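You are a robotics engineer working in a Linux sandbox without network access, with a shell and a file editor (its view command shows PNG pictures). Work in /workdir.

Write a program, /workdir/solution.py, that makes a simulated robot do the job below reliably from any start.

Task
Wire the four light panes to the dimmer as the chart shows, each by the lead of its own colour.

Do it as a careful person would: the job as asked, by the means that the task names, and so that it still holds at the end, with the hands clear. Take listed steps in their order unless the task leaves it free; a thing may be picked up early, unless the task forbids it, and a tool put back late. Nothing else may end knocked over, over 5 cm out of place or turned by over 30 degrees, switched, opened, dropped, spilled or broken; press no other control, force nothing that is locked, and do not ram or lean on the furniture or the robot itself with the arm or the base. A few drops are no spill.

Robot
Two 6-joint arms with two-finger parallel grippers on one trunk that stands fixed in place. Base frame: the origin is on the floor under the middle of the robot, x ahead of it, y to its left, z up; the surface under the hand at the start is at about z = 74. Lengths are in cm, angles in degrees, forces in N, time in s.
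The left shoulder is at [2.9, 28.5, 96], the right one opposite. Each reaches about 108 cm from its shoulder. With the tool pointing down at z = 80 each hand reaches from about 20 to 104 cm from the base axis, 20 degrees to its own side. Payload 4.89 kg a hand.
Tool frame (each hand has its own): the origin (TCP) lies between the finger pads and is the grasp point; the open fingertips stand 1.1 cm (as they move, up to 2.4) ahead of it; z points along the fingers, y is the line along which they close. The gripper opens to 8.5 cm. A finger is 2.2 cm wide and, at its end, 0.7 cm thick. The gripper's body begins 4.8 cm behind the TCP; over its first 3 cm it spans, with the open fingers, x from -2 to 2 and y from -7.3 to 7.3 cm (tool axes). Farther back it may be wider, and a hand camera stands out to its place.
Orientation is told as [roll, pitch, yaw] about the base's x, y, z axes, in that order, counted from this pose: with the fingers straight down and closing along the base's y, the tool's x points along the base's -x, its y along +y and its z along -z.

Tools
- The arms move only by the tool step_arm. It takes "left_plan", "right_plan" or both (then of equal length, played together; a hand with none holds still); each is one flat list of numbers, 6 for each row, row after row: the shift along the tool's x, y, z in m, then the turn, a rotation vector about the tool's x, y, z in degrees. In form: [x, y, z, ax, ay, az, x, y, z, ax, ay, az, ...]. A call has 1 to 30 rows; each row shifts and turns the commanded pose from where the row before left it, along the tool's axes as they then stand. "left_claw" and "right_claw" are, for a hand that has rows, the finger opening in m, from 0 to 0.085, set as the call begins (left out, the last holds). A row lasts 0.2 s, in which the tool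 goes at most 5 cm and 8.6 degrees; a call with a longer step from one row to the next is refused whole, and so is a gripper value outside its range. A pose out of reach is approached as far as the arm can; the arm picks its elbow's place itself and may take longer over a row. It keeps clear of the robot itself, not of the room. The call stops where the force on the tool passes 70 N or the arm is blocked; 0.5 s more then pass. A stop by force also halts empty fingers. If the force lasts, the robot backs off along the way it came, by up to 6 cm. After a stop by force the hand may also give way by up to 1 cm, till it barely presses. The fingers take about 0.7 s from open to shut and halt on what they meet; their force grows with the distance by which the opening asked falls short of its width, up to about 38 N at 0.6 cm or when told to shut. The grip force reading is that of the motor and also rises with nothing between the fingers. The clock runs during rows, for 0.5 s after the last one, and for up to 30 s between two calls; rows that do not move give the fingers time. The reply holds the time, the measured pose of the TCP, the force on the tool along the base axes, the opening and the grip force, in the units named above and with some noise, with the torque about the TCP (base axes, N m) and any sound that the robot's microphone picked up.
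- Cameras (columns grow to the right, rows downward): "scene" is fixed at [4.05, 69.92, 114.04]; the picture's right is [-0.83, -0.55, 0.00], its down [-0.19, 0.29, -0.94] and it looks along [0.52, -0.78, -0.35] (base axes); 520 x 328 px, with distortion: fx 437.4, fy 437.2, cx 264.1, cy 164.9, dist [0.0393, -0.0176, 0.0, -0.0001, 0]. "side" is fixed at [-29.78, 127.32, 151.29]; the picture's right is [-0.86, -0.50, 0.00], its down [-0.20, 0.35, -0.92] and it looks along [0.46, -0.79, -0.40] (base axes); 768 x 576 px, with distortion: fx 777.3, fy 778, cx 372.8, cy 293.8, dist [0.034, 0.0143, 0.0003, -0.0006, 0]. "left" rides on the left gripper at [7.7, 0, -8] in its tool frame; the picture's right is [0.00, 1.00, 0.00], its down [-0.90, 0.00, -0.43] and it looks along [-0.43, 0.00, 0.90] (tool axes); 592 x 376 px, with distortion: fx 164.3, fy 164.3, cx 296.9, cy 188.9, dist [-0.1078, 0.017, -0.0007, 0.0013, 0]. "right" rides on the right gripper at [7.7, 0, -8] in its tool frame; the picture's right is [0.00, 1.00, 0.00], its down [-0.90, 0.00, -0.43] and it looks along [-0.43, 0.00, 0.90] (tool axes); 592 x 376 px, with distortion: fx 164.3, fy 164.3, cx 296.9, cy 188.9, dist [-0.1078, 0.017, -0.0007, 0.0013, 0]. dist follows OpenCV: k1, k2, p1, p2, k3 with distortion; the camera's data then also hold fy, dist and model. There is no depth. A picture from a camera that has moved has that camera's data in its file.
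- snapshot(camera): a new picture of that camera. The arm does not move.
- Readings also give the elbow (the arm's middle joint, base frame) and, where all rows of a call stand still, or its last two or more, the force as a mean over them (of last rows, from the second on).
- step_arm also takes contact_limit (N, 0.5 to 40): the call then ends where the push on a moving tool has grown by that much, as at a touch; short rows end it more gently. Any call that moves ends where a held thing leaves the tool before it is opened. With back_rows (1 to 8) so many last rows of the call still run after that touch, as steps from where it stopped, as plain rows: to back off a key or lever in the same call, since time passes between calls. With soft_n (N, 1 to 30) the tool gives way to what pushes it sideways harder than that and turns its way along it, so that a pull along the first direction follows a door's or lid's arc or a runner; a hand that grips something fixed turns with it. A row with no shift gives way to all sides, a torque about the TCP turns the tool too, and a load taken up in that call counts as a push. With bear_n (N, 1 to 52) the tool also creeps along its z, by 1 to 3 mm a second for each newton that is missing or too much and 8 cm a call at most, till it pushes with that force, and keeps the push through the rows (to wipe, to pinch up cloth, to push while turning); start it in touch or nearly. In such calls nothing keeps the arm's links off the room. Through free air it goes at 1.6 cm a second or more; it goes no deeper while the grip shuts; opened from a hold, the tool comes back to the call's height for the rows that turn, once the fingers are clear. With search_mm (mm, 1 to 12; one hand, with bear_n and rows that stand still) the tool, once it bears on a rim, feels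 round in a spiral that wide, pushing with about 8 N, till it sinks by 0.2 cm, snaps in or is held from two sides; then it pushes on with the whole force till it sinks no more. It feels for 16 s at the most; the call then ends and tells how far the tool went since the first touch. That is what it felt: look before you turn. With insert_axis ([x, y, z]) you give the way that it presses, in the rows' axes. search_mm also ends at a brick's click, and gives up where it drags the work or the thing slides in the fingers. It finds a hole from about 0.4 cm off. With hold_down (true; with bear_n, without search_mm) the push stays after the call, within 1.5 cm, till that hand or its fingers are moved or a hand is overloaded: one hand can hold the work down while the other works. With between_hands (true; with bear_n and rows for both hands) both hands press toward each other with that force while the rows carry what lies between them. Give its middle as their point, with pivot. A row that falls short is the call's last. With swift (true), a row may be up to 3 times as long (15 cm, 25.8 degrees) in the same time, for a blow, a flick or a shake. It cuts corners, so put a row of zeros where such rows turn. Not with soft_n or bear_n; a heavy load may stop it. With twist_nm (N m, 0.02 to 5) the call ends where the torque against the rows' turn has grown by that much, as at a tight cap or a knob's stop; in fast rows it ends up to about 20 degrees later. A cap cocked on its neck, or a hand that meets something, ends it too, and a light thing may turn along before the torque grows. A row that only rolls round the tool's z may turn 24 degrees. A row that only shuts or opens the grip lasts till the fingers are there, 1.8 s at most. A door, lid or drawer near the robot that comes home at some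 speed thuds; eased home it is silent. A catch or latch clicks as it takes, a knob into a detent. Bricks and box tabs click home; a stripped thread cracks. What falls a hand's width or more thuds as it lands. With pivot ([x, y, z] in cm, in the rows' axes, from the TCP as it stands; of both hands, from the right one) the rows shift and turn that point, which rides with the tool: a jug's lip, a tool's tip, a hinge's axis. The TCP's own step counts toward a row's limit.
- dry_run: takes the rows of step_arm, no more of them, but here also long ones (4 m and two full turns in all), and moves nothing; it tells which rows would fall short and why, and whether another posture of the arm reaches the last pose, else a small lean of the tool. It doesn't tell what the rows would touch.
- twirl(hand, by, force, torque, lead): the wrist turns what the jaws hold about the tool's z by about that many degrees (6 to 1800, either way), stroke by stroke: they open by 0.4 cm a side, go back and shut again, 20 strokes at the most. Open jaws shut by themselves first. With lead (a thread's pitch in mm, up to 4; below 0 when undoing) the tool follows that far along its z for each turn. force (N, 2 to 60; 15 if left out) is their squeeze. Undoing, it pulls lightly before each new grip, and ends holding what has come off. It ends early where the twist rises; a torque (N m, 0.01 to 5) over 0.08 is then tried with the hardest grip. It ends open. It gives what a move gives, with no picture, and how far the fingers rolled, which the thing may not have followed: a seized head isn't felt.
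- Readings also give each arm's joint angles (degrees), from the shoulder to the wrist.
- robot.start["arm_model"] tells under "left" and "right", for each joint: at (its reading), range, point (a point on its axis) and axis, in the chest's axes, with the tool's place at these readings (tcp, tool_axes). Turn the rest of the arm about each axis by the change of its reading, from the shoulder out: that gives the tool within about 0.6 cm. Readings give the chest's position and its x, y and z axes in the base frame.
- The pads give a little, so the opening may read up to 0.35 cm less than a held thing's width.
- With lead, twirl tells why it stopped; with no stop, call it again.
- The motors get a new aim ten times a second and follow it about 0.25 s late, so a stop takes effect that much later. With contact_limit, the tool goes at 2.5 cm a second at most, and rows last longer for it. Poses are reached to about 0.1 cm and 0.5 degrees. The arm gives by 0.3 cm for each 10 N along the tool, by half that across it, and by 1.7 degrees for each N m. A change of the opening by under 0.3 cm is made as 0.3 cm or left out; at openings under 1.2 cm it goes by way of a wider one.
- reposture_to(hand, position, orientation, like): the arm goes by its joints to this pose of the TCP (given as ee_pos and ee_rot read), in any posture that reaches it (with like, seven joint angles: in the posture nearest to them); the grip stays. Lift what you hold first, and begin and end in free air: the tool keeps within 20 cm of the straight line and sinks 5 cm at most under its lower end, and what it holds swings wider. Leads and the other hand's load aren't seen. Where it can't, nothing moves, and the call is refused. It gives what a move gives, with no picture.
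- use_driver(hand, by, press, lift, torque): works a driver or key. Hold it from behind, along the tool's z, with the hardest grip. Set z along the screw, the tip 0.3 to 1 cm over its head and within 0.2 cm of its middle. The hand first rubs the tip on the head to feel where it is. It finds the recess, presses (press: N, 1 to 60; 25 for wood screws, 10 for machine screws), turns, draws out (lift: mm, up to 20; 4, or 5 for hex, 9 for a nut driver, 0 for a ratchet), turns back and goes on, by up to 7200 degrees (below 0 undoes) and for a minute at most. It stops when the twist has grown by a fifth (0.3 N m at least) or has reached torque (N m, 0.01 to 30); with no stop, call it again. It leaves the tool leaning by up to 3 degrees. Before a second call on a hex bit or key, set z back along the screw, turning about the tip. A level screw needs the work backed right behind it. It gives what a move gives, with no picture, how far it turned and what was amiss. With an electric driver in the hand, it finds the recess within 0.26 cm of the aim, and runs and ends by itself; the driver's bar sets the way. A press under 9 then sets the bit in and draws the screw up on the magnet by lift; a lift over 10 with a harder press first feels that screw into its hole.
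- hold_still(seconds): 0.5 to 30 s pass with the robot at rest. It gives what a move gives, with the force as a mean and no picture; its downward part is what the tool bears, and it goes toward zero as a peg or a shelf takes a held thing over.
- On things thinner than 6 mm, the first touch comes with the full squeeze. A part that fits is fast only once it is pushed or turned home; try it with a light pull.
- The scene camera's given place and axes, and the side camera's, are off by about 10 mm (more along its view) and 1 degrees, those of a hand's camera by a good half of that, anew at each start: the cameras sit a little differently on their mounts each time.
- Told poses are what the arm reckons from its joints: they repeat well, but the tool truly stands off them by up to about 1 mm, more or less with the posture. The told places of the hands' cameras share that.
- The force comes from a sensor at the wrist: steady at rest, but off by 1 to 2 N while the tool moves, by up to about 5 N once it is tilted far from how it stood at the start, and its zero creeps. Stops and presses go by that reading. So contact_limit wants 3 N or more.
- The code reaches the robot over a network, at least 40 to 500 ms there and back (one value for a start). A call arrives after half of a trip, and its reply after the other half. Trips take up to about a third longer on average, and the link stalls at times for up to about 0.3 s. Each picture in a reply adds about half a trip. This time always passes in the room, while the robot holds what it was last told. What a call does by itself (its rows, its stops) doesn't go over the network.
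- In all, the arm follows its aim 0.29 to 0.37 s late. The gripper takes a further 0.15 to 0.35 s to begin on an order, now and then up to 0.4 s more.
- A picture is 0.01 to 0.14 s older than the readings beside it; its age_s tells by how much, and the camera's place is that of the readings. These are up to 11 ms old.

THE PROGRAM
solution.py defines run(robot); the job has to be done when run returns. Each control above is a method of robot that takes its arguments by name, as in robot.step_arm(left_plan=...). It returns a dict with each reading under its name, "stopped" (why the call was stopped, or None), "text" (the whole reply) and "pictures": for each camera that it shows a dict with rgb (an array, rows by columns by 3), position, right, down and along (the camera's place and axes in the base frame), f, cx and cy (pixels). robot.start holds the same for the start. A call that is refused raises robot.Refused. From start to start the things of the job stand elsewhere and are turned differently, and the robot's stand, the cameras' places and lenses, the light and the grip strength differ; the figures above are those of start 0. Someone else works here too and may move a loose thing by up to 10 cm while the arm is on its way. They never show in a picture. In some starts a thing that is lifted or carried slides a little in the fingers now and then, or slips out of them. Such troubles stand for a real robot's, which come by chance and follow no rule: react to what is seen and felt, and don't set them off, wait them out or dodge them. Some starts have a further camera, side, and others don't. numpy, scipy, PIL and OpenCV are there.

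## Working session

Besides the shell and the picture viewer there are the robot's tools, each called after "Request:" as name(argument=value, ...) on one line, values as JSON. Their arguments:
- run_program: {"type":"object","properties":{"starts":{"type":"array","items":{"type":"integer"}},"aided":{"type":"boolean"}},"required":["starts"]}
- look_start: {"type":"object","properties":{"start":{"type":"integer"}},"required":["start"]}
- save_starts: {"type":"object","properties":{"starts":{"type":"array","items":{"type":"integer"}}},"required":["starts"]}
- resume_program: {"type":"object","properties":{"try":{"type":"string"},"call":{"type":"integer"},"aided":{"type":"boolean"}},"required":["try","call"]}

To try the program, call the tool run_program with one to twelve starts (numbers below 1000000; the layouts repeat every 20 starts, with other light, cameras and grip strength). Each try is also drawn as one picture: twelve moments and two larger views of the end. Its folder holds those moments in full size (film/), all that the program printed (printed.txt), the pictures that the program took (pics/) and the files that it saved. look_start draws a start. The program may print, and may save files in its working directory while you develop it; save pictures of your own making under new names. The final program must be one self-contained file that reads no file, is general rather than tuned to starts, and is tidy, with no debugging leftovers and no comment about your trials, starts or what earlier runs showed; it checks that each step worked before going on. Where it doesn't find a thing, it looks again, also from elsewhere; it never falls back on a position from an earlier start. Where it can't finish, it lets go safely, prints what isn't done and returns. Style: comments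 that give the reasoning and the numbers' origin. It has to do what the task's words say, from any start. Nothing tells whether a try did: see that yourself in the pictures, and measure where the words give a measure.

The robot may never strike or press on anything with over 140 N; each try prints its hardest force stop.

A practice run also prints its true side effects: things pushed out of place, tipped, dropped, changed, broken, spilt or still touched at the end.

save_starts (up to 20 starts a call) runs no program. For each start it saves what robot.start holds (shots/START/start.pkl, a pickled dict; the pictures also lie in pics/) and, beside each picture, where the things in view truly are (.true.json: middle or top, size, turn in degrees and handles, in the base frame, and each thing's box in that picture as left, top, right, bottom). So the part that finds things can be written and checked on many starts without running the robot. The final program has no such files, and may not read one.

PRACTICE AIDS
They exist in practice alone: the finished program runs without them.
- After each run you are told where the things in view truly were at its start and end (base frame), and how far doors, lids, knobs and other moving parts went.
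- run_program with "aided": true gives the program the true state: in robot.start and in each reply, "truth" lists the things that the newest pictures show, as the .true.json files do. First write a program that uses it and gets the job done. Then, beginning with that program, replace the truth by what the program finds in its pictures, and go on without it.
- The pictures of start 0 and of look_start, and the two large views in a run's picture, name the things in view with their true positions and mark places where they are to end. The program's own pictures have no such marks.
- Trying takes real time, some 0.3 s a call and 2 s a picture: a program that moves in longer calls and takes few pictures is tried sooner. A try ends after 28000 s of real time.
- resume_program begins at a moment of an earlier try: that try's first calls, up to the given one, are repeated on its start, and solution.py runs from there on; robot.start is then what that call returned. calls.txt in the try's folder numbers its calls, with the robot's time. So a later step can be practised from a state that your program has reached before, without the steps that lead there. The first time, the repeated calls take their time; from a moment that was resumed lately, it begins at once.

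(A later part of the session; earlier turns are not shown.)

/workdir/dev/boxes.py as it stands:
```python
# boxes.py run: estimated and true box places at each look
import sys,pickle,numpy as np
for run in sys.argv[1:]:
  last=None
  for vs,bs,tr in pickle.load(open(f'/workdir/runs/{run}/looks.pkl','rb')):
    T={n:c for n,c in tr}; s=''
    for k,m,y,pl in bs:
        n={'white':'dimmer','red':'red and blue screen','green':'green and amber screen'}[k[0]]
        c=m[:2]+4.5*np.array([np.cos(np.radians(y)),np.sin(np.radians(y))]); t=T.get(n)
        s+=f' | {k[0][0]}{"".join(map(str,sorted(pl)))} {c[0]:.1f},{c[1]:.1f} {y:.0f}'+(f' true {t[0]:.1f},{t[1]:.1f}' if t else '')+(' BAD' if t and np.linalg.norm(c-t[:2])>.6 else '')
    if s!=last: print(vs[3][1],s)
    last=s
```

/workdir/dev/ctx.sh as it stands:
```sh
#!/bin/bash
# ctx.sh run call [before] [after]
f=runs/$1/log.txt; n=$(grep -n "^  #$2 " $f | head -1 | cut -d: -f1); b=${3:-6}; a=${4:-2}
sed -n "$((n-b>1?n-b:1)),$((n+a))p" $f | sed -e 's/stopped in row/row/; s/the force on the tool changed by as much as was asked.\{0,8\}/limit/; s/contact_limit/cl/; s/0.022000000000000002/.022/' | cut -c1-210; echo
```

Request:
run_program(starts=[20,21,22,23,24,28,29,33,34,35,36,39], aided=true)

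```text
start 20: the program ran to its end; ended at 1072 s after 427 calls; force stops 0; side effects: none; picture: runs/025_start20/film.png
truly, at the start (base frame, cm): green lead middle [50.3, -19.3, 74.3]; green plug middle [45.2, -5.6, 74.5], turned -157.0 degrees; green plug middle [50.0, -4.9, 74.5], turned -173.0 degrees; amber lead middle [41.4, 29.3, 74.2]; amber plug middle [34.2, 16.6, 74.5], turned -8.0 degrees; amber plug middle [38.7, 15.0, 74.5], turned -16.0 degrees; red lead middle [43.6, 16.9, 74.2]; red plug middle [41.2, 2.5, 74.5], turned 38.0 degrees; red plug middle [45.4, 4.8, 74.5], turned 40.0 degrees; blue lead middle [44.3, -23.5, 74.3]; blue plug middle [35.6, -11.7, 74.5], turned 27.0 degrees; blue plug middle [40.0, -9.7, 74.5], turned 25.0 degrees; green and amber screen middle [65.5, 23.7, 83.9], turned -90.0 degrees; red and blue screen middle [64.3, -23.9, 83.9], turned -85.0 degrees; dimmer middle [64.1, -0.5, 77.3], turned -91.0 degrees; wiring chart middle [84.9, 5.4, 91.3], turned -87.0 degrees
truly, at the end (base frame, cm): green lead middle [47.7, 13.2, 75.6]; green plug middle [60.0, 28.8, 78.2], turned 87.0 degrees; green plug middle [58.7, 1.9, 78.2], turned -91.0 degrees; amber lead middle [46.5, 6.4, 75.9]; amber plug middle [58.4, -7.3, 78.2], turned -96.0 degrees; amber plug middle [60.0, 18.6, 78.2], turned -97.0 degrees; red lead middle [47.9, -3.2, 75.7]; red plug middle [58.3, -19.1, 78.2], turned -93.0 degrees; red plug middle [58.7, 6.5, 78.2], turned 90.0 degrees; blue lead middle [53.5, -17.1, 77.2]; blue plug middle [58.5, -2.7, 78.2], turned 88.0 degrees; blue plug middle [59.0, -29.3, 78.2], turned -86.0 degrees
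All four panes are wired as the chart shows.
calls 427 real 1280

start 21: the program ran to its end; ended at 896 s after 460 calls; force stops 0; side effects: none; picture: runs/025_start21/film.png
truly, at the start (base frame, cm): green lead middle [42.3, -21.2, 74.3]; green plug middle [45.2, -7.3, 74.5], turned 158.0 degrees; green plug middle [50.0, -8.4, 74.5], turned -15.0 degrees; amber lead middle [25.0, 18.3, 74.1]; amber plug middle [29.0, 4.3, 74.5], turned -155.0 degrees; amber plug middle [33.3, 6.4, 74.5], turned -155.0 degrees; red lead middle [44.5, 23.8, 74.2]; red plug middle [43.1, 9.3, 74.5], turned 18.0 degrees; red plug middle [47.9, 9.6, 74.5], turned 9.0 degrees; blue lead middle [38.0, -16.1, 74.3]; blue plug middle [35.1, -1.9, 74.5], turned -178.0 degrees; blue plug middle [39.8, -1.6, 74.5], turned -177.0 degrees; green and amber screen middle [60.1, 23.0, 83.9], turned -95.0 degrees; red and blue screen middle [58.4, -23.3, 83.9], turned -85.0 degrees; dimmer middle [59.9, -0.2, 77.3], turned -89.0 degrees; wiring chart middle [79.7, 3.8, 91.3], turned -97.0 degrees
truly, at the end (base frame, cm): green lead middle [42.4, 16.0, 75.9]; green plug middle [55.0, 28.6, 78.2], turned 82.0 degrees; green plug middle [54.2, 2.0, 78.2], turned 91.0 degrees; amber lead middle [41.5, 5.9, 76.0]; amber plug middle [54.4, -7.2, 78.2], turned 90.0 degrees; amber plug middle [54.0, 18.4, 78.2], turned -102.0 degrees; red lead middle [40.7, -5.4, 75.6]; red plug middle [52.4, -18.7, 78.2], turned -89.0 degrees; red plug middle [54.1, 6.6, 78.2], turned 95.0 degrees; blue lead middle [43.8, -15.9, 76.0]; blue plug middle [54.2, -2.6, 78.2], turned 90.0 degrees; blue plug middle [53.2, -28.9, 78.2], turned -81.0 degrees
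All four panes are wired as the chart shows.
calls 460 real 1190

start 22: the program ran to its end; ended at 1196 s after 582 calls; force stops 0; side effects: none; picture: runs/025_start22/film.png
truly, at the start (base frame, cm): green lead middle [43.0, -26.3, 74.3]; green plug middle [46.3, -12.2, 74.5], turned 158.0 degrees; green plug middle [50.7, -13.9, 74.5], turned 156.0 degrees; amber lead middle [37.0, 20.1, 74.3]; amber plug middle [28.5, 8.0, 74.5], turned 155.0 degrees; amber plug middle [33.2, 6.2, 74.5], turned 159.0 degrees; red lead middle [42.8, 15.1, 74.2]; red plug middle [40.5, 0.7, 74.5], turned 4.0 degrees; red plug middle [45.3, 0.7, 74.5], turned 10.0 degrees; blue lead middle [39.9, -23.7, 74.3]; blue plug middle [29.9, -13.0, 74.5], turned 34.0 degrees; blue plug middle [34.0, -10.4, 74.5], turned 34.0 degrees; green and amber screen middle [56.0, 24.8, 83.9], turned -100.0 degrees; wiring chart middle [77.0, 8.6, 91.3], turned -91.0 degrees; red and blue screen middle [61.0, -24.0, 83.9], turned -90.0 degrees; brass thumb nut middle [60.5, 40.0, 74.7], turned 90.0 degrees
truly, at the end (base frame, cm): green lead middle [42.9, 18.5, 76.3]; green plug middle [51.4, 30.8, 78.2], turned 79.0 degrees; green plug middle [54.0, 4.1, 78.2], turned 80.0 degrees; amber lead middle [44.1, 11.0, 77.0]; amber plug middle [52.3, -4.9, 78.2], turned -102.0 degrees; amber plug middle [49.7, 20.7, 78.2], turned -144.0 degrees; red lead middle [43.3, -3.8, 75.6]; red plug middle [55.3, -18.9, 78.2], turned -132.0 degrees; red plug middle [54.8, 8.7, 78.2], turned 87.0 degrees; blue lead middle [48.6, -15.7, 76.8]; blue plug middle [55.4, -29.1, 78.2], turned -90.0 degrees; blue plug middle [53.1, -0.4, 78.2], turned -100.0 degrees
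#150 push_home: the plug did not latch
#478 push_home: the plug did not latch
All four panes are wired as the chart shows.
calls 582 real 1551

start 23: the program ran to its end; ended at 948 s after 473 calls; force stops 0; side effects: none; picture: runs/025_start23/film.png
truly, at the start (base frame, cm): green lead middle [41.9, -18.8, 74.2]; green plug middle [40.2, -4.4, 74.5], turned 143.0 degrees; green plug middle [45.0, -4.6, 74.5], turned 2.0 degrees; amber lead middle [38.5, 22.4, 74.3]; amber plug middle [31.2, 9.6, 74.5], turned 151.0 degrees; amber plug middle [36.2, 8.3, 74.5], turned 162.0 degrees; red lead middle [46.1, 24.8, 74.2]; red plug middle [43.2, 10.6, 74.5], turned 3.0 degrees; red plug middle [47.9, 10.2, 74.5], turned 2.0 degrees; blue lead middle [31.6, -25.6, 74.2]; blue plug middle [31.0, -11.1, 74.5], turned 144.0 degrees; blue plug middle [35.8, -11.7, 74.5], turned -4.0 degrees; green and amber screen middle [57.7, 23.8, 83.9], turned -96.0 degrees; red and blue screen middle [58.2, -24.3, 83.9], turned -88.0 degrees; dimmer middle [58.5, -0.4, 77.3], turned -92.0 degrees; brass thumb nut middle [60.5, 40.0, 74.7], turned 90.0 degrees
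truly, at the end (base frame, cm): green lead middle [40.3, 14.9, 75.7]; green plug middle [52.4, 29.3, 78.2], turned -92.0 degrees; green plug middle [53.1, 2.1, 78.2], turned -88.0 degrees; amber lead middle [44.7, 7.6, 76.2]; amber plug middle [52.7, -7.1, 78.2], turned -94.0 degrees; amber plug middle [51.5, 19.2, 78.2], turned -95.0 degrees; red lead middle [40.3, -6.1, 75.6]; red plug middle [52.4, -19.4, 78.2], turned -92.0 degrees; red plug middle [53.2, 6.7, 78.2], turned 91.0 degrees; blue lead middle [40.3, -16.1, 75.9]; blue plug middle [52.8, -2.5, 78.2], turned 88.0 degrees; blue plug middle [52.8, -29.6, 78.2], turned -64.0 degrees
#291 carry: a cord holds the hand back
All four panes are wired as the chart shows.
calls 473 real 1244

start 24: the program ran to its end; ended at 1539 s after 698 calls; force stops 1, the hardest at 70 N; side effects: none; picture: runs/025_start24/film.png
truly, at the start (base frame, cm): green lead middle [41.4, -29.3, 74.3]; green plug middle [42.1, -14.8, 74.5], turned -11.0 degrees; green plug middle [46.8, -15.7, 74.5], turned -7.0 degrees; amber lead middle [39.4, 14.3, 74.2]; amber plug middle [29.8, 3.5, 74.5], turned -6.0 degrees; amber plug middle [33.7, 0.8, 74.5], turned -16.0 degrees; red lead middle [44.8, 19.6, 74.3]; red plug middle [40.0, 5.9, 74.6], turned -25.0 degrees; red plug middle [44.7, 5.0, 74.5], turned -7.0 degrees; blue lead middle [39.2, -31.8, 74.4]; blue plug middle [33.0, -18.5, 74.5], turned 38.0 degrees; blue plug middle [37.7, -17.5, 74.6], turned 10.0 degrees; green and amber screen middle [57.7, 23.7, 83.9], turned -84.0 degrees; lantern roof middle [72.5, 44.5, 75.6], turned -90.0 degrees; brass thumb nut middle [60.5, 40.0, 74.7], turned 90.0 degrees; roof rest middle [72.5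, 44.5, 74.6], turned -90.0 degrees
truly, at the end (base frame, cm): green lead middle [44.7, 7.8, 76.8]; green plug middle [51.4, 27.8, 78.2], turned -78.0 degrees; green plug middle [54.8, 2.7, 78.2], turned -87.0 degrees; amber lead middle [49.7, 1.6, 77.2]; amber plug middle [52.8, 17.7, 78.2], turned 97.0 degrees; amber plug middle [55.2, -6.4, 78.2], turned 93.0 degrees; red lead middle [42.2, -1.8, 76.2]; red plug middle [52.8, -17.3, 78.2], turned -103.0 degrees; red plug middle [54.6, 7.3, 78.2], turned 99.0 degrees; blue lead middle [44.7, -11.2, 77.1]; blue plug middle [50.6, -27.2, 78.2], turned 85.0 degrees; blue plug middle [55.0, -1.8, 78.2], turned -90.0 degrees
#169 carry: a cord holds the hand back
#192 carry: a cord holds the hand back
#213 carry: a cord holds the hand back
#389 push_home: the plug did not latch
#525 take: the fingers did not get down to the plug
All four panes are wired as the chart shows.
calls 698 real 1983

start 28: the program ran to its end; ended at 1346 s after 595 calls; force stops 0; side effects: none; picture: runs/025_start28/film.png
truly, at the start (base frame, cm): green lead middle [36.8, -25.5, 74.4]; green plug middle [42.1, -12.0, 74.5], turned 156.0 degrees; green plug middle [45.9, -14.2, 74.6], turned -25.0 degrees; amber lead middle [50.8, 10.0, 74.2]; amber plug middle [41.1, -0.9, 74.5], turned -26.0 degrees; amber plug middle [45.2, -3.5, 74.5], turned -28.0 degrees; red lead middle [41.3, 28.6, 74.2]; red plug middle [40.6, 14.0, 74.5], turned 21.0 degrees; red plug middle [45.4, 14.6, 74.5], turned 12.0 degrees; blue lead middle [35.6, -26.8, 74.3]; blue plug middle [27.0, -14.8, 74.5], turned 117.0 degrees; blue plug middle [31.3, -13.1, 74.5], turned 22.0 degrees; green and amber screen middle [56.6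, 24.1, 84.0], turned -77.0 degrees; red and blue screen middle [60.4, -24.5, 83.9], turned -91.0 degrees; wiring chart middle [78.1, -10.1, 91.3], turned -88.0 degrees; dimmer middle [59.2, -0.3, 77.3], turned -101.0 degrees
truly, at the end (base frame, cm): green lead middle [41.3, 10.6, 75.7]; green plug middle [49.8, 27.5, 78.2], turned 100.0 degrees; green plug middle [54.2, 3.1, 78.2], turned -105.0 degrees; amber lead middle [39.8, 6.4, 75.7]; amber plug middle [52.2, -5.9, 78.2], turned -105.0 degrees; amber plug middle [52.3, 17.7, 78.2], turned 107.0 degrees; red lead middle [42.6, -5.4, 75.7]; red plug middle [54.8, -19.3, 78.2], turned 99.0 degrees; red plug middle [55.0, 7.6, 78.2], turned 81.0 degrees; blue lead middle [45.8, -12.9, 76.4]; blue plug middle [53.2, -1.4, 78.2], turned 83.0 degrees; blue plug middle [54.6, -29.5, 78.2], turned 91.0 degrees
#364 aim: the plug is covered, or not where it was
#376 aim: the plug is covered, or not where it was
#392 carry: a cord holds the hand back
All four panes are wired as the chart shows.
calls 595 real 1784

start 29: the program ran to its end; ended at 1265 s after 500 calls; force stops 0; side effects: none; picture: runs/025_start29/film.png
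truly, at the start (base frame, cm): green lead middle [45.4, -21.9, 74.2]; green plug middle [42.7, -7.5, 74.5], turned 146.0 degrees; green plug middle [47.5, -7.4, 74.5], turned 5.0 degrees; amber lead middle [28.0, 23.8, 74.3]; amber plug middle [28.0, 8.6, 74.5], turned 12.0 degrees; amber plug middle [31.0, 10.7, 74.5], turned -172.0 degrees; red lead middle [34.6, 17.3, 74.2]; red plug middle [38.8, 3.4, 74.5], turned 28.0 degrees; red plug middle [43.1, 5.4, 74.5], turned 32.0 degrees; blue lead middle [23.1, -15.2, 72.9]; blue plug middle [26.9, -1.2, 74.5], turned -28.0 degrees; blue plug middle [31.1, -3.7, 74.5], turned -27.0 degrees; green and amber screen middle [59.7, 23.3, 83.9], turned -93.0 degrees; red and blue screen middle [56.2, -23.2, 83.9], turned -83.0 degrees; brass thumb nut middle [60.5, 40.0, 74.7], turned 90.0 degrees; lantern roof middle [72.5, 44.5, 75.6], turned -90.0 degrees
truly, at the end (base frame, cm): green lead middle [42.3, 13.0, 75.7]; green plug middle [54.4, 28.6, 78.2], turned 80.0 degrees; green plug middle [54.1, 2.0, 78.2], turned -89.0 degrees; amber lead middle [44.2, 4.8, 76.1]; amber plug middle [53.9, 18.4, 78.2], turned 91.0 degrees; amber plug middle [54.2, -7.2, 78.2], turned -93.0 degrees; red lead middle [42.9, -3.2, 77.6]; red plug middle [54.3, 6.6, 78.2], turned 89.0 degrees; red plug middle [50.0, -18.8, 78.2], turned -84.0 degrees; blue lead middle [40.2, -15.5, 76.1]; blue plug middle [54.1, -2.6, 78.2], turned 86.0 degrees; blue plug middle [51.2, -29.0, 78.2], turned -83.0 degrees
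#325 take: the fingers shut to 0.0 cm, which is not the plug's width
All four panes are wired as the chart shows.
calls 500 real 1511

start 33: the program ran to its end; ended at 830 s after 421 calls; force stops 0; side effects: none; picture: runs/025_start33/film.png
truly, at the start (base frame, cm): green lead middle [43.0, -29.7, 74.2]; green plug middle [39.0, -15.7, 74.5], turned 152.0 degrees; green plug middle [43.8, -15.1, 74.5], turned 11.0 degrees; amber lead middle [38.8, 23.7, 74.2]; amber plug middle [37.8, 9.1, 74.5], turned 19.0 degrees; amber plug middle [42.6, 9.6, 74.5], turned 10.0 degrees; red lead middle [49.3, 20.0, 74.2]; red plug middle [46.5, 5.7, 74.5], turned 12.0 degrees; red plug middle [51.3, 5.6, 74.5], turned 4.0 degrees; blue lead middle [30.6, -21.2, 74.2]; blue plug middle [29.0, -6.8, 74.5], turned 148.0 degrees; blue plug middle [33.8, -7.0, 74.5], turned 1.0 degrees; green and amber screen middle [59.2, 13.8, 83.9], turned -87.0 degrees; dimmer middle [59.6, -9.8, 77.3], turned -93.0 degrees; wiring chart middle [77.3, -9.5, 91.3], turned -95.0 degrees; red and blue screen middle [59.3, -33.1, 83.9], turned -94.0 degrees
truly, at the end (base frame, cm): green lead middle [41.3, 3.4, 75.9]; green plug middle [53.3, 18.5, 78.2], turned -80.0 degrees; green plug middle [54.2, -7.2, 78.2], turned 75.0 degrees; amber lead middle [41.5, -2.1, 75.9]; amber plug middle [53.8, -16.4, 78.2], turned -94.0 degrees; amber plug middle [53.8, 8.4, 78.2], turned 100.0 degrees; red lead middle [42.2, -17.7, 75.6]; red plug middle [54.1, -27.7, 78.2], turned 94.0 degrees; red plug middle [54.5, -2.6, 78.2], turned 89.0 degrees; blue lead middle [41.5, -23.6, 75.9]; blue plug middle [53.9, -11.8, 78.2], turned 85.0 degrees; blue plug middle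 [53.4, -37.9, 78.2], turned 86.0 degrees; grooved post middle [58.2, 48.0, 81.5], turned 0.0 degrees
All four panes are wired as the chart shows.
calls 421 real 1142

start 34: the program ran to its end; ended at 2119 s after 963 calls; force stops 0; side effects: none; picture: runs/025_start34/film.png
truly, at the start (base frame, cm): green lead middle [50.9, -23.6, 74.2]; green plug middle [42.8, -11.5, 74.5], turned 71.0 degrees; green plug middle [47.2, -9.5, 74.5], turned 27.0 degrees; amber lead middle [38.3, 15.4, 74.2]; amber plug middle [35.7, 1.1, 74.5], turned 12.0 degrees; amber plug middle [40.5, 1.0, 74.5], turned 4.0 degrees; red lead middle [50.5, 15.6, 74.2]; red plug middle [50.1, 1.1, 74.5], turned 27.0 degrees; red plug middle [54.9, 1.7, 74.5], turned 14.0 degrees; blue lead middle [34.0, -28.9, 74.2]; blue plug middle [32.8, -14.4, 74.5], turned 147.0 degrees; blue plug middle [37.6, -14.8, 74.5], turned -1.0 degrees; green and amber screen middle [65.3, 23.9, 83.9], turned -88.0 degrees; red and blue screen middle [60.3, -23.2, 84.0], turned -86.0 degrees; brass thumb nut middle [65.5, 40.0, 74.7], turned 90.0 degrees; brass thumb nut middle [60.0, 43.0, 74.7], turned 90.0 degrees
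truly, at the end (base frame, cm): green lead middle [51.4, 9.8, 77.1]; green plug middle [58.9, 2.0, 78.2], turned -87.0 degrees; green plug middle [59.5, 28.7, 78.2], turned -87.0 degrees; amber lead middle [47.3, 5.7, 75.9]; amber plug middle [59.6, -7.2, 78.2], turned -99.0 degrees; amber plug middle [60.0, 18.5, 78.2], turned 93.0 degrees; red lead middle [47.3, -2.2, 76.1]; red plug middle [54.3, -18.1, 78.2], turned 95.0 degrees; red plug middle [58.6, 6.6, 78.2], turned 94.0 degrees; blue lead middle [44.6, -15.0, 76.0]; blue plug middle [59.2, -2.6, 78.2], turned 91.0 degrees; blue plug middle [55.1, -28.3, 78.2], turned -68.0 degrees
#127 carry: a cord holds the hand back
#449 carry: a cord holds the hand back
#470 carry: a cord holds the hand back
#489 carry: a cord holds the hand back
#509 carry: a cord holds the hand back
#528 carry: a cord holds the hand back
#547 carry: a cord holds the hand back
#566 carry: a cord holds the hand back
#585 carry: a cord holds the hand back
#605 carry: a cord holds the hand back
#626 carry: a cord holds the hand back
#645 carry: a cord holds the hand back
#665 carry: a cord holds the hand back
#685 carry: a cord holds the hand back
#706 carry: a cord holds the hand back
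#725 carry: a cord holds the hand back
#744 carry: a cord holds the hand back
#763 carry: a cord holds the hand back
#846 carry: a cord holds the hand back
#865 carry: a cord holds the hand back
#884 carry: a cord holds the hand back
All four panes are wired as the chart shows.
calls 963 real 2519

start 35: the program ran to its end; ended at 1274 s after 611 calls; force stops 1, the hardest at 70 N; side effects: none; picture: runs/025_start35/film.png
truly, at the start (base frame, cm): green lead middle [42.7, -30.8, 74.2]; green plug middle [43.6, -16.3, 74.5], turned 132.0 degrees; green plug middle [48.2, -17.3, 74.5], turned -9.0 degrees; amber lead middle [40.5, 26.5, 74.3]; amber plug middle [31.6, 13.9, 74.5], turned -28.0 degrees; amber plug middle [34.9, 14.3, 74.5], turned 151.0 degrees; red lead middle [44.2, 20.1, 74.3]; red plug middle [41.2, 4.2, 74.5], turned 172.0 degrees; red plug middle [45.9, 7.8, 74.5], turned 168.0 degrees; blue lead middle [30.5, -27.3, 74.2]; blue plug middle [30.8, -12.8, 74.5], turned 140.0 degrees; blue plug middle [35.5, -13.7, 74.5], turned -7.0 degrees; green and amber screen middle [55.3, 24.9, 83.9], turned -79.0 degrees; red and blue screen middle [57.3, -23.1, 83.9], turned -91.0 degrees; wiring chart middle [77.4, -10.8, 91.3], turned -77.0 degrees; brass thumb nut middle [60.5, 40.0, 74.7], turned 90.0 degrees
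truly, at the end (base frame, cm): green lead middle [41.5, 9.3, 76.2]; green plug middle [48.8, 28.8, 78.2], turned -73.0 degrees; green plug middle [52.5, 2.5, 78.2], turned -86.0 degrees; amber lead middle [44.9, 5.8, 76.5]; amber plug middle [52.9, -6.7, 78.2], turned -88.0 degrees; amber plug middle [50.9, 18.8, 78.2], turned -80.0 degrees; red lead middle [46.0, -2.7, 76.7]; red plug middle [51.7, -17.9, 78.2], turned 87.0 degrees; red plug middle [52.4, 7.1, 78.2], turned -88.0 degrees; blue lead middle [39.5, -14.7, 75.7]; blue plug middle [52.9, -2.1, 78.2], turned 92.0 degrees; blue plug middle [51.5, -28.1, 78.2], turned -9.0 degrees
#141 carry: a cord holds the hand back
#205 take: the fingers shut to 0.05 cm, which is not the plug's width
#219 take: the fingers did not get down to the plug
#357 push_home: the plug did not latch
All four panes are wired as the chart shows.
calls 611 real 1733

start 36: the program ran to its end; ended at 1137 s after 532 calls; force stops 0; side effects: none; picture: runs/025_start36/film.png
truly, at the start (base frame, cm): green lead middle [51.4, -23.3, 74.2]; green plug middle [45.7, -10.9, 74.5], turned -168.0 degrees; green plug middle [49.8, -8.4, 74.5], turned 32.0 degrees; amber lead middle [47.0, 32.6, 74.2]; amber plug middle [47.7, 18.1, 74.5], turned 25.0 degrees; amber plug middle [52.4, 19.1, 74.5], turned 17.0 degrees; red lead middle [55.6, 13.5, 74.2]; red plug middle [49.1, 0.5, 74.5], turned 128.0 degrees; red plug middle [53.7, -0.9, 74.5], turned -8.0 degrees; blue lead middle [34.8, -21.6, 74.2]; blue plug middle [33.4, -7.1, 74.5], turned 147.0 degrees; blue plug middle [38.2, -7.4, 74.5], turned 0.0 degrees; red and blue screen middle [60.7, -22.0, 83.9], turned -80.0 degrees; green and amber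 screen middle [65.0, 23.8, 83.9], turned -86.0 degrees; dimmer middle [63.3, 1.0, 77.3], turned -87.0 degrees; brass thumb nut middle [65.5, 40.0, 74.7], turned 90.0 degrees
truly, at the end (base frame, cm): green lead middle [45.6, 14.7, 75.8]; green plug middle [59.0, 28.5, 78.2], turned 85.0 degrees; green plug middle [57.4, 2.8, 78.2], turned -80.0 degrees; amber lead middle [47.0, 7.8, 76.0]; amber plug middle [58.0, -6.3, 78.2], turned -91.0 degrees; amber plug middle [59.8, 18.3, 78.2], turned -91.0 degrees; red lead middle [44.9, -10.0, 76.5]; red plug middle [54.3, -18.0, 78.2], turned -81.0 degrees; red plug middle [57.1, 7.4, 78.2], turned 96.0 degrees; blue lead middle [44.4, -15.2, 76.0]; blue plug middle [57.8, -1.7, 78.2], turned 90.0 degrees; blue plug middle [55.9, -28.1, 78.2], turned 100.0 degrees
#411 carry: a cord holds the hand back
All four panes are wired as the chart shows.
calls 532 real 1461

start 39: the program ran to its end; ended at 1619 s after 621 calls; force stops 0; side effects: none; picture: runs/025_start39/film.png
truly, at the start (base frame, cm): green lead middle [37.5, -31.9, 74.2]; green plug middle [38.9, -17.4, 74.5], turned 130.0 degrees; green plug middle [43.5, -18.6, 74.5], turned -11.0 degrees; amber lead middle [49.6, 2.8, 74.2]; amber plug middle [38.9, -7.0, 74.5], turned -34.0 degrees; amber plug middle [42.6, -9.9, 74.5], turned 141.0 degrees; red lead middle [52.7, 25.1, 74.2]; red plug middle [43.7, 13.6, 74.5], turned -23.0 degrees; red plug middle [47.9, 11.3, 74.5], turned 149.0 degrees; blue lead middle [30.0, -21.1, 74.2]; blue plug middle [28.4, -6.6, 74.5], turned 148.0 degrees; blue plug middle [33.2, -6.9, 74.5], turned 0.0 degrees; green and amber screen middle [59.0, 18.4, 84.0], turned -91.0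 degrees; red and blue screen middle [59.2, -28.3, 83.9], turned -90.0 degrees; brass thumb nut middle [60.5, 35.0, 74.7], turned 90.0 degrees; brass thumb nut middle [55.0, 38.0, 74.7], turned 90.0 degrees
truly, at the end (base frame, cm): green lead middle [40.6, 9.7, 76.0]; green plug middle [53.0, 23.6, 78.2], turned 81.0 degrees; green plug middle [53.0, -3.4, 78.2], turned -83.0 degrees; amber lead middle [43.4, 0.7, 75.7]; amber plug middle [52.7, 13.4, 78.2], turned -95.0 degrees; amber plug middle [54.0, -12.5, 78.2], turned -86.0 degrees; red lead middle [42.2, -10.8, 76.6]; red plug middle [53.5, -23.3, 78.2], turned -86.0 degrees; red plug middle [52.6, 1.2, 78.2], turned -82.0 degrees; blue lead middle [40.8, -21.3, 75.7]; blue plug middle [53.6, -8.0, 78.2], turned 95.0 degrees; blue plug middle [53.5, -33.5, 78.2], turned -88.0 degrees
#425 carry: a cord holds the hand back
#444 carry: a cord holds the hand back
All four panes are wired as the chart shows.
calls 621 real 1749
```

```bash
cd /workdir; for r in 025_start24 025_start35; do n=$(grep "STOP" runs/$r/log.txt | grep -v ": limit" | head -3); echo "$n" | cut -c1-260; done; dev/ctx.sh 025_start24 389 40 6 | cut -c1-175
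```

```text
  #386 t853/1202 R 3r [52.43,17.69,80.07] [0.2,-0.2,5.8] F[-1.9,0.2,3.3] g1.09  STOP row 3 (left hand): the force on the tool passed its limit at 70 N (the readings are from a
  #354 t735/975 L 3r [52.72,7.85,80.14] [-11.4,-1.7,0.6] F[-1.7,2.0,3.1] g1.08  STOP row 3 (right hand): the force on the tool passed its limit at 70 N (the readings are from 
  #355 t793/1098 R 5r [29.70,-7.12,76.44] [0.0,0.1,-131.3] F[-0.7,0.8,1.2] g2.21 {'cl': 4} 
  #356 t794/1099 R 1r [29.70,-7.12,76.44] [0.0,0.1,-131.3] F[-0.4,1.1,1.2] g1.09 {'right_claw': 0.0} 
> plug_in (Box(green [53.18,22.90,78.28] 6.0 [0]) 1)
  #357 t801/1113 R 9r [32.44,-3.04,86.04] [-0.2,-5.9,-105.0] F[-0.3,0.4,0.0] g1.09 {'cl': 4.5} 
  #358 t804/1119 R 4r [35.00,1.05,87.06] [0.2,-11.4,-79.0] F[0.2,-0.3,0.2] g1.09 {'cl': 4.5} 
  #359 t806/1124 R 5r [37.70,5.08,88.17] [0.0,-17.0,-52.9] F[0.3,0.4,0.0] g1.09 {'cl': 4.5} 
  #360 t809/1128 R 5r [40.30,9.17,89.17] [0.0,-22.8,-26.7] F[-0.1,0.6,0.1] g1.09 {'cl': 4.5} 
  #361 t812/1132 R 5r [43.03,13.29,90.25] [0.3,-28.7,-0.6] F[-0.5,0.0,-0.4] g1.09 {'cl': 4.5} 
  #362 t813/1134 R 3r [43.68,14.21,90.47] [-0.2,-29.9,6.3] F[-0.9,-0.1,-0.7] g1.09 {'cl': 4.5} 
  #363 snap right
< follow_box True Box(green [53.21,22.93,78.27] 6.0 [0])
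> hold_box (Box(green [53.21,22.93,78.27] 6.0 [0]) 1)
  #364 t818/1141 L 14r [54.21,28.78,85.67] [8.0,-32.7,-51.4] F[0.2,-3.1,0.4] g0.0 {'left_claw': 0.0} 
  #365 t820/1142 L 1r [54.06,28.90,83.49] [8.0,-32.7,-50.9] F[-0.1,-3.5,0.6] g0.0 {'cl': 6} 
  #366 t821/1143 L 8r [54.09,28.80,83.22] [8.0,-32.7,-50.9] F[0.9,-4.3,1.0] g0.0 {'cl': 4} STOP row 4 (left hand): limit
  #367 t823/1145 L 5r [54.04,28.81,83.16] [8.9,-33.4,-51.5] F[-6.2,-7.2,44.8] g0.0 {'bear_n': 45.0, 'hold_down': True, 'insert_axis': [0.538, -0.118, 0.835]} 
< hold_box -0.00 
  #368 t827/1153 R 5r [49.00,14.92,86.63] [-0.2,-30.0,6.3] F[-0.4,0.2,-0.6] g1.09 {'cl': 4.5}  lF[-6,-7,45]
  #369 snap right
> find_hole (Box(green [53.18,22.96,78.27] 6.0 [0]) 1 -0.00)
  #370 t829/1157 R 1r [49.26,15.59,86.18] [0.2,-22.6,6.1] F[-0.1,0.1,0.2] g1.09 {'cl': 4.5}  lF[-6,-7,45]
  #371 t830/1159 R 1r [49.52,16.17,85.87] [-0.2,-14.9,6.2] F[-1.0,0.2,0.2] g1.09 {'cl': 4.5}  lF[-6,-7,45]
  #372 t831/1160 R 1r [49.69,16.83,85.38] [-0.2,-7.7,6.2] F[-0.6,0.6,0.5] g1.09 {'cl': 4.5}  lF[-6,-7,45]
  #373 t832/1164 R 2r [50.07,17.47,85.01] [0.3,0.2,5.8] F[-0.4,1.2,0.6] g1.09 {'cl': 4.5}  lF[-6,-7,45]
  #374 t835/1171 R 3r [49.95,17.50,80.23] [-0.1,-0.1,5.8] F[-0.3,0.6,0.5] g1.09 {'cl': 4.5}  lF[-6,-7,45]
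  #375 t836/1173 R 1r [50.29,17.55,80.18] [-0.1,-0.1,6.3] F[-0.7,0.3,0.4] g1.09 {'cl': 12}  lF[-6,-7,45]
  #376 t839/1179 R 13r [51.59,17.66,80.12] [0.2,0.5,5.9] F[-4.8,0.0,0.6] g1.09 {'cl': 11}  lF[-6,-7,44]
> push_home (Box(green [53.18,22.96,78.27] 6.0 [0]) 1)
  #377 t840/1180 R 3r [51.64,17.69,80.12] [-0.1,0.1,5.9] F[-6.4,-0.9,0.6] g1.09   lF[-6,-7,44]
  #378 t842/1182 R 3r [51.88,17.65,80.10] [0.1,-0.2,6.5] F[-4.6,0.0,-0.3] g1.09   lF[-6,-7,45]
  #379 t843/1184 R 3r [51.92,17.66,80.11] [0.4,0.3,6.0] F[-7.2,-1.5,1.5] g1.09   lF[-6,-7,44]
  #380 t845/1188 R 3r [51.97,17.69,80.08] [0.1,0.1,6.1] F[-12.0,-3.1,2.1] g1.09   lF[-5,-7,44]
  #381 t846/1189 R 3r [52.02,17.71,80.10] [0.1,0.3,6.1] F[-14.9,-3.4,2.8] g1.09   lF[-5,-7,44]
  #382 t847/1191 R 2r [52.05,17.71,80.00] [0.4,-1.8,5.8] F[-13.5,0.0,0.9] g1.09   lF[-5,-7,44]
  #383 t849/1195 R 4r [52.13,17.71,80.09] [-0.1,-0.1,6.1] F[-15.6,-2.3,1.0] g1.09   lF[-5,-7,44]
  #384 t850/1197 R 3r [52.21,17.72,80.13] [0.4,1.5,6.1] F[-18.9,-4.7,0.8] g1.09   lF[-5,-7,44]
  #385 t852/1200 R 3r [52.19,17.75,80.08] [0.3,0.4,4.9] F[-13.1,-1.1,-0.2] g1.09   lF[-5,-7,44]
  #386 t853/1202 R 3r [52.43,17.69,80.07] [0.2,-0.2,5.8] F[-1.9,0.2,3.3] g1.09  STOP row 3 (left hand): the force on the tool passed its limit at 70 N (the readings are from a
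  #387 t855/1204 R 5r [52.42,17.70,80.07] [0.1,-0.3,5.7] F[0.1,-1.7,3.1] g1.09  
  #388 t858/1208 R 7r [51.11,17.58,80.09] [0.4,0.1,6.1] F[-0.5,0.5,0.2] g1.09  
  #389 t860/1212 R 8r [48.99,17.39,80.06] [0.4,0.1,6.1] F[0.3,0.9,0.5] g1.09  
! TROUBLE in push_home : the plug did not latch
! TROUBLE in plug_in : the plug did not latch
  #390 t862/1214 L 3r [54.21,28.86,87.57] [9.2,-33.5,-51.6] F[0.2,-4.2,-0.2] g0.0  
  #391 t865/1217 L 14r [36.14,37.98,117.99] [0.0,0.2,-0.1] F[-0.9,0.8,0.3] g0.0 {'left_claw': 0.0} 
> put_down ()
  #392 t878/1235 R 13r [39.03,23.41,77.67] [-0.3,0.3,6.1] F[-0.5,0.9,0.7] g1.09 {'cl': 4.5} 
```

```bash
cd /workdir; dev/ctx.sh 025_start35 357 32 4 | cut -c1-175
```

```text
  #327 snap left
> find_hole (Box(white [54.15,0.27,78.26] -0.3 [1]) 0 -12.00)
  #328 t696/908 L 2r [49.59,9.03,86.10] [-4.1,-19.7,-0.3] F[-0.5,-0.9,0.1] g1.08 {'cl': 4.5}  rF[-10,-7,46]
  #329 t698/910 L 2r [49.94,8.20,85.48] [-7.9,-10.3,-0.2] F[-0.6,0.5,0.3] g1.08 {'cl': 4.5}  rF[-11,-6,46]
  #330 t699/913 L 2r [50.47,7.64,85.04] [-12.1,0.1,-0.3] F[-1.5,0.4,0.0] g1.08 {'cl': 4.5}  rF[-11,-6,46]
  #331 t702/919 L 3r [50.42,7.62,80.08] [-11.8,-0.3,-0.3] F[-0.8,0.6,0.8] g1.08 {'cl': 4.5}  rF[-10,-6,46]
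  #332 t702/920 L 1r [50.74,7.63,80.15] [-12.1,0.1,-0.3] F[-1.2,0.2,-0.2] g1.08 {'cl': 12}  rF[-10,-6,46]
  #333 t705/925 L 13r [51.57,7.60,80.20] [-12.0,0.5,-0.4] F[-3.8,1.8,2.3] g1.08 {'cl': 11} STOP row 11 (left hand): limit rF[-10,-7,45]
  #334 t706/927 L 2r [50.78,7.56,80.02] [-12.1,-0.3,-0.4] F[-0.8,0.3,0.3] g1.08   rF[-10,-6,46]
  #335 t707/929 L 1r [50.70,7.62,80.47] [-12.1,-0.3,-0.4] F[-0.4,-0.1,-0.2] g1.08 {'cl': 12}  rF[-10,-6,46]
  #336 t711/935 L 13r [51.86,7.62,80.32] [-11.6,0.0,0.1] F[-3.8,1.5,0.6] g1.08 {'cl': 11} STOP row 13 (left hand): limit rF[-10,-6,45]
> push_home (Box(white [54.15,0.27,78.26] -0.3 [1]) 0)
  #337 t712/937 L 3r [51.87,7.64,80.33] [-11.5,0.3,-0.3] F[-8.0,2.9,0.8] g1.08   rF[-10,-6,45]
  #338 t714/939 L 3r [51.88,7.64,80.34] [-11.7,0.5,-0.2] F[-12.2,3.0,1.3] g1.08   rF[-9,-6,45]
  #339 t715/941 L 3r [51.89,7.67,80.33] [-11.7,0.4,-0.8] F[-14.5,2.1,1.2] g1.08   rF[-9,-6,45]
  #340 t716/943 L 2r [51.93,7.65,80.23] [-11.7,-1.7,-0.2] F[-16.3,1.7,2.5] g1.08   rF[-8,-6,45]
  #341 t717/947 L 3r [52.01,7.65,80.34] [-11.7,0.9,-0.3] F[-12.3,0.4,0.0] g1.08   rF[-9,-6,45]
  #342 t719/948 L 3r [52.01,7.65,80.33] [-11.5,0.7,-0.5] F[-19.6,0.9,3.3] g1.08   rF[-8,-6,45]
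  #343 t720/950 L 3r [52.00,7.70,80.29] [-11.6,-0.2,-1.6] F[-16.0,0.8,1.3] g1.08   rF[-8,-6,45]
  #344 t721/952 L 3r [51.99,7.59,80.31] [-11.6,0.0,1.2] F[-16.6,2.3,-0.2] g1.08   rF[-8,-6,45]
  #345 t723/954 L 3r [51.94,7.67,80.20] [-11.6,-2.4,-0.2] F[-15.8,0.9,0.1] g1.08   rF[-8,-6,45]
  #346 t724/957 L 4r [52.11,7.66,80.41] [-11.6,2.4,-0.4] F[-15.9,-0.1,-0.8] g1.08   rF[-8,-5,45]
  #347 t726/959 L 3r [52.07,7.74,80.32] [-11.6,0.0,-2.4] F[-18.0,-0.2,0.8] g1.08   rF[-8,-6,44]
  #348 t727/962 L 4r [52.05,7.56,80.30] [-11.6,0.1,1.8] F[-14.1,1.3,-0.6] g1.08   rF[-8,-5,44]
  #349 t729/964 L 4r [52.08,7.66,80.33] [-11.6,0.3,0.0] F[-18.0,1.2,0.5] g1.08   rF[-8,-6,45]
  #350 t730/966 L 3r [52.05,7.68,80.21] [-11.5,-2.2,-0.5] F[-18.3,0.1,0.7] g1.08   rF[-7,-5,44]
  #351 t732/969 L 4r [52.31,7.72,80.33] [-11.7,1.7,-0.6] F[-16.5,0.8,-1.3] g1.08   rF[-6,-5,44]
  #352 t733/971 L 3r [52.41,7.81,80.28] [-11.5,0.5,-1.6] F[-16.3,1.3,0.2] g1.08   rF[-5,-4,44]
  #353 t734/973 L 3r [52.38,7.69,80.27] [-11.6,-0.1,1.1] F[-18.6,3.3,0.8] g1.08   rF[-5,-4,44]
  #354 t735/975 L 3r [52.72,7.85,80.14] [-11.4,-1.7,0.6] F[-1.7,2.0,3.1] g1.08  STOP row 3 (right hand): the force on the tool passed its limit at 70 N (the readings are from 
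  #355 t737/976 L 5r [52.72,7.85,80.14] [-11.4,-1.7,0.7] F[-1.5,2.4,2.8] g1.08  
  #356 t739/979 L 6r [51.78,7.71,80.19] [-11.7,-0.6,-0.1] F[8.9,-2.6,0.0] g1.08  
  #357 t742/984 L 8r [48.98,7.81,80.11] [-11.7,0.3,-0.2] F[-0.2,0.6,0.5] g1.08  
! TROUBLE in push_home : the plug did not latch
! TROUBLE in plug_in : the plug did not latch
  #358 t744/985 R 3r [58.87,-2.76,87.43] [0.6,-0.4,-0.4] F[0.7,0.1,0.6] g0.0  
  #359 t747/989 R 15r [35.90,-37.87,117.97] [-0.1,-0.2,0.2] F[0.4,0.3,0.4] g0.0 {'right_claw': 0.0} 
```

```bash
cd /workdir; ls runs/025_start24 runs/025_start24/film; sed -n 384,388p runs/025_start24/calls.txt | cut -c1-500; python dev/boxes.py 025_start24 025_start35 025_start22 | cut -c1-170
```

```text
runs/025_start24:
calls.txt
film
film.png
log.txt
looks.pkl
pics
printed.txt
solution.py

runs/025_start24/film:
00_0s.png
01_52s.png
02_92s.png
03_158s.png
04_237s.png
05_374s.png
06_524s.png
07_772s.png
08_908s.png
09_1123s.png
10_1311s.png
11_1539s.png
384 850.2 s step_arm
385 851.6 s step_arm
386 853.0 s step_arm
387 854.8 s step_arm
388 857.9 s step_arm
42  | w 60.5,0.7 3 true 60.5,0.7 | r 57.0,-23.5 -13 true 57.1,-23.5 | g 57.6,23.6 6 true 57.7,23.7
100  | w 60.5,0.7 3 true 60.5,0.7 | r 57.0,-23.5 -14 true 57.1,-23.5 | g0 57.7,23.7 6 true 57.8,23.7
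118  | w 60.5,0.7 2 true 60.5,0.7 | r 57.0,-23.5 -13 true 57.1,-23.5 | g0 57.7,23.7 6 true 57.8,23.7
161  | w1 60.5,0.7 3 true 60.6,0.7 | r 57.0,-23.5 -13 true 57.1,-23.5 | g0 57.7,23.7 6 true 57.8,23.7
205  | w1 60.5,0.7 3 true 60.6,0.7 | r 57.0,-23.5 -13 true 57.1,-23.5 | g0 57.7,23.4 6 true 57.6,23.6
286  | w01 60.6,0.7 2 true 60.6,0.7 | r 57.0,-23.5 -14 true 57.1,-23.5 | g0 57.7,23.4 6 true 57.6,23.6
330  | w01 60.6,0.7 3 true 60.6,0.7 | r0 56.9,-23.4 -13 true 57.1,-23.5 | g0 57.7,23.4 6 true 57.6,23.6
348  | w01 60.5,0.7 3 true 60.6,0.7 | r0 56.9,-23.4 -13 true 57.1,-23.5 | g0 57.7,23.4 6 true 57.6,23.6
404  | w01 60.5,0.7 2 true 60.6,0.7 | r0 56.9,-23.4 -13 true 57.1,-23.5 | g0 57.9,23.4 6 true 57.7,23.6
422  | w01 60.5,0.7 3 true 60.6,0.7 | r0 57.0,-23.5 -13 true 57.1,-23.5 | g0 57.8,23.4 6 true 57.7,23.6
474  | w01 60.6,0.7 3 true 60.6,0.7 | r0 56.9,-23.4 -13 true 57.1,-23.5 | g01 57.8,23.4 6 true 57.8,23.6
518  | w013 60.6,0.7 2 true 60.6,0.7 | r0 56.9,-23.4 -13 true 57.1,-23.5 | g01 57.8,23.4 6 true 57.8,23.6
589  | w013 60.6,0.6 2 true 60.6,0.7 | r0 56.9,-23.4 -13 true 57.1,-23.5 | g01 57.8,23.4 6 true 57.8,23.6
633  | w0123 60.5,0.7 2 true 60.6,0.7 | r0 56.9,-23.4 -13 true 57.1,-23.5 | g01 57.8,23.4 6 true 57.8,23.6
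696  | w0123 60.5,0.7 2 true 60.6,0.7 | r01 57.1,-23.5 -13 true 57.2,-23.5 | g01 57.8,23.4 6 true 57.8,23.6
42  | w 58.7,0.2 -0 true 58.6,0.2 | r 57.3,-23.2 -1 true 57.3,-23.1 | g 55.3,24.8 11 true 55.3,24.9
86  | w 58.6,0.2 -0 true 58.6,0.2 | r 57.3,-23.2 -1 true 57.3,-23.1 | g0 55.3,24.9 11 true 55.4,24.9
129  | w1 58.7,0.3 -0 true 58.6,0.2 | r 57.4,-23.2 -1 true 57.3,-23.1 | g0 55.3,24.9 11 true 55.4,24.9
154  | w1 58.6,0.2 -0 true 58.6,0.2 | r 57.3,-23.2 -1 true 57.3,-23.1 | g0 55.2,24.8 11 true 55.4,24.9
198  | w1 58.7,0.3 -0 true 58.6,0.2 | r1 57.3,-23.2 -1 true 57.3,-23.1 | g0 55.3,24.9 11 true 55.4,24.9
215  | w1 58.7,0.2 -0 true 58.6,0.2 | r1 57.3,-23.2 -1 true 57.3,-23.1 | g0 55.2,24.8 11 true 55.4,24.9
229  | w1 58.6,0.2 -0 true 58.6,0.2 | r1 57.3,-23.2 -1 true 57.3,-23.1 | g0 55.2,24.8 11 true 55.4,24.9
246  | w1 58.6,0.2 -0 true 58.6,0.2 | r1 57.3,-23.1 -1 true 57.3,-23.1 | g0 55.2,24.9 11 true 55.4,24.9
291  | w1 58.7,0.2 -0 true 58.6,0.2 | r01 57.2,-23.1 -1 true 57.3,-23.1 | g0 55.2,24.9 11 true 55.4,24.9
308  | w1 58.6,0.2 -0 true 58.6,0.2 | r01 57.2,-23.1 -1 true 57.3,-23.1 | g0 55.2,24.8 11 true 55.4,24.9
373  | w1 58.3,0.5 2 true 58.3,0.5 | r01 57.2,-23.1 -1 true 57.3,-23.1 | g0 55.2,24.8 11 true 55.4,24.9
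417  | w12 58.3,0.4 3 true 58.3,0.5 | r01 57.2,-23.1 -1 true 57.3,-23.1 | g0 55.3,24.9 11 true 55.4,24.9
463  | w12 58.3,0.5 3 true 58.3,0.5 | r01 57.2,-23.1 -1 true 57.3,-23.1 | g01 55.4,24.9 11 true 55.4,24.9
509  | w123 58.3,0.4 2 true 58.3,0.4 | r01 57.2,-23.1 -1 true 57.3,-23.1 | g01 55.4,24.9 11 true 55.4,24.9
526  | w123 58.3,0.5 2 true 58.3,0.4 | r01 57.2,-23.1 -1 true 57.3,-23.1 | g01 55.4,24.9 11 true 55.4,24.9
562  | w123 58.4,0.5 2 true 58.3,0.4 | r01 57.2,-23.1 -1 true 57.3,-23.1 | g01 55.4,24.9 11 true 55.4,24.9
609  | w0123 58.3,0.4 2 true 58.4,0.5 | r01 57.2,-23.1 -1 true 57.3,-23.1 | g01 55.4,24.9 11 true 55.4,24.9
42  | w 57.5,0.6 -2 true 57.5,0.6 | r 60.9,-24.0 0 true 61.0,-24.0 | g 55.9,24.7 -10 true 56.0,24.8
85  | w 57.5,0.5 -2 true 57.5,0.6 | r 61.0,-24.0 0 true 61.0,-24.0 | g0 55.9,24.8 -10 true 56.0,24.8
103  | w 57.5,0.5 -2 true 57.5,0.6 | r 60.9,-24.0 0 true 61.0,-24.0 | g0 55.8,24.8 -10 true 56.0,24.8
165  | w 57.9,0.7 -4 true 57.9,0.7 | r 60.9,-24.0 -0 true 61.0,-24.0 | g0 55.9,24.8 -10 true 56.0,24.8
210  | w 57.9,0.7 -4 true 57.9,0.7 | r0 60.9,-24.0 0 true 61.0,-24.0 | g0 55.9,24.8 -10 true 56.0,24.8
254  | w0 57.9,0.7 -4 true 57.9,0.7 | r0 61.0,-24.1 0 true 61.0,-24.0 | g0 55.9,24.8 -10 true 56.0,24.8
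300  | w0 57.9,0.7 -4 true 57.9,0.7 | r0 60.9,-24.0 0 true 61.0,-24.0 | g01 55.9,24.8 -10 true 56.1,24.8
362  | w0 57.9,0.7 -4 true 57.9,0.7 | r01 60.9,-24.0 0 true 61.0,-24.0 | g01 55.9,24.8 -10 true 56.1,24.8
407  | w02 57.9,0.7 -4 true 57.9,0.7 | r01 60.9,-24.0 0 true 61.0,-24.0 | g01 55.9,24.8 -10 true 56.1,24.8
493  | w02 59.0,0.9 -10 true 59.0,0.9 | r01 60.9,-24.0 0 true 61.0,-24.0 | g01 55.9,24.8 -10 true 56.1,24.8
537  | w023 59.0,0.9 -10 true 59.0,0.9 | r01 60.9,-24.0 0 true 61.0,-24.0 | g01 55.9,24.8 -10 true 56.1,24.8
580  | w0123 59.0,0.8 -10 true 59.1,0.9 | r01 60.9,-24.0 0 true 61.0,-24.0 | g01 55.9,24.8 -10 true 56.1,24.8
```

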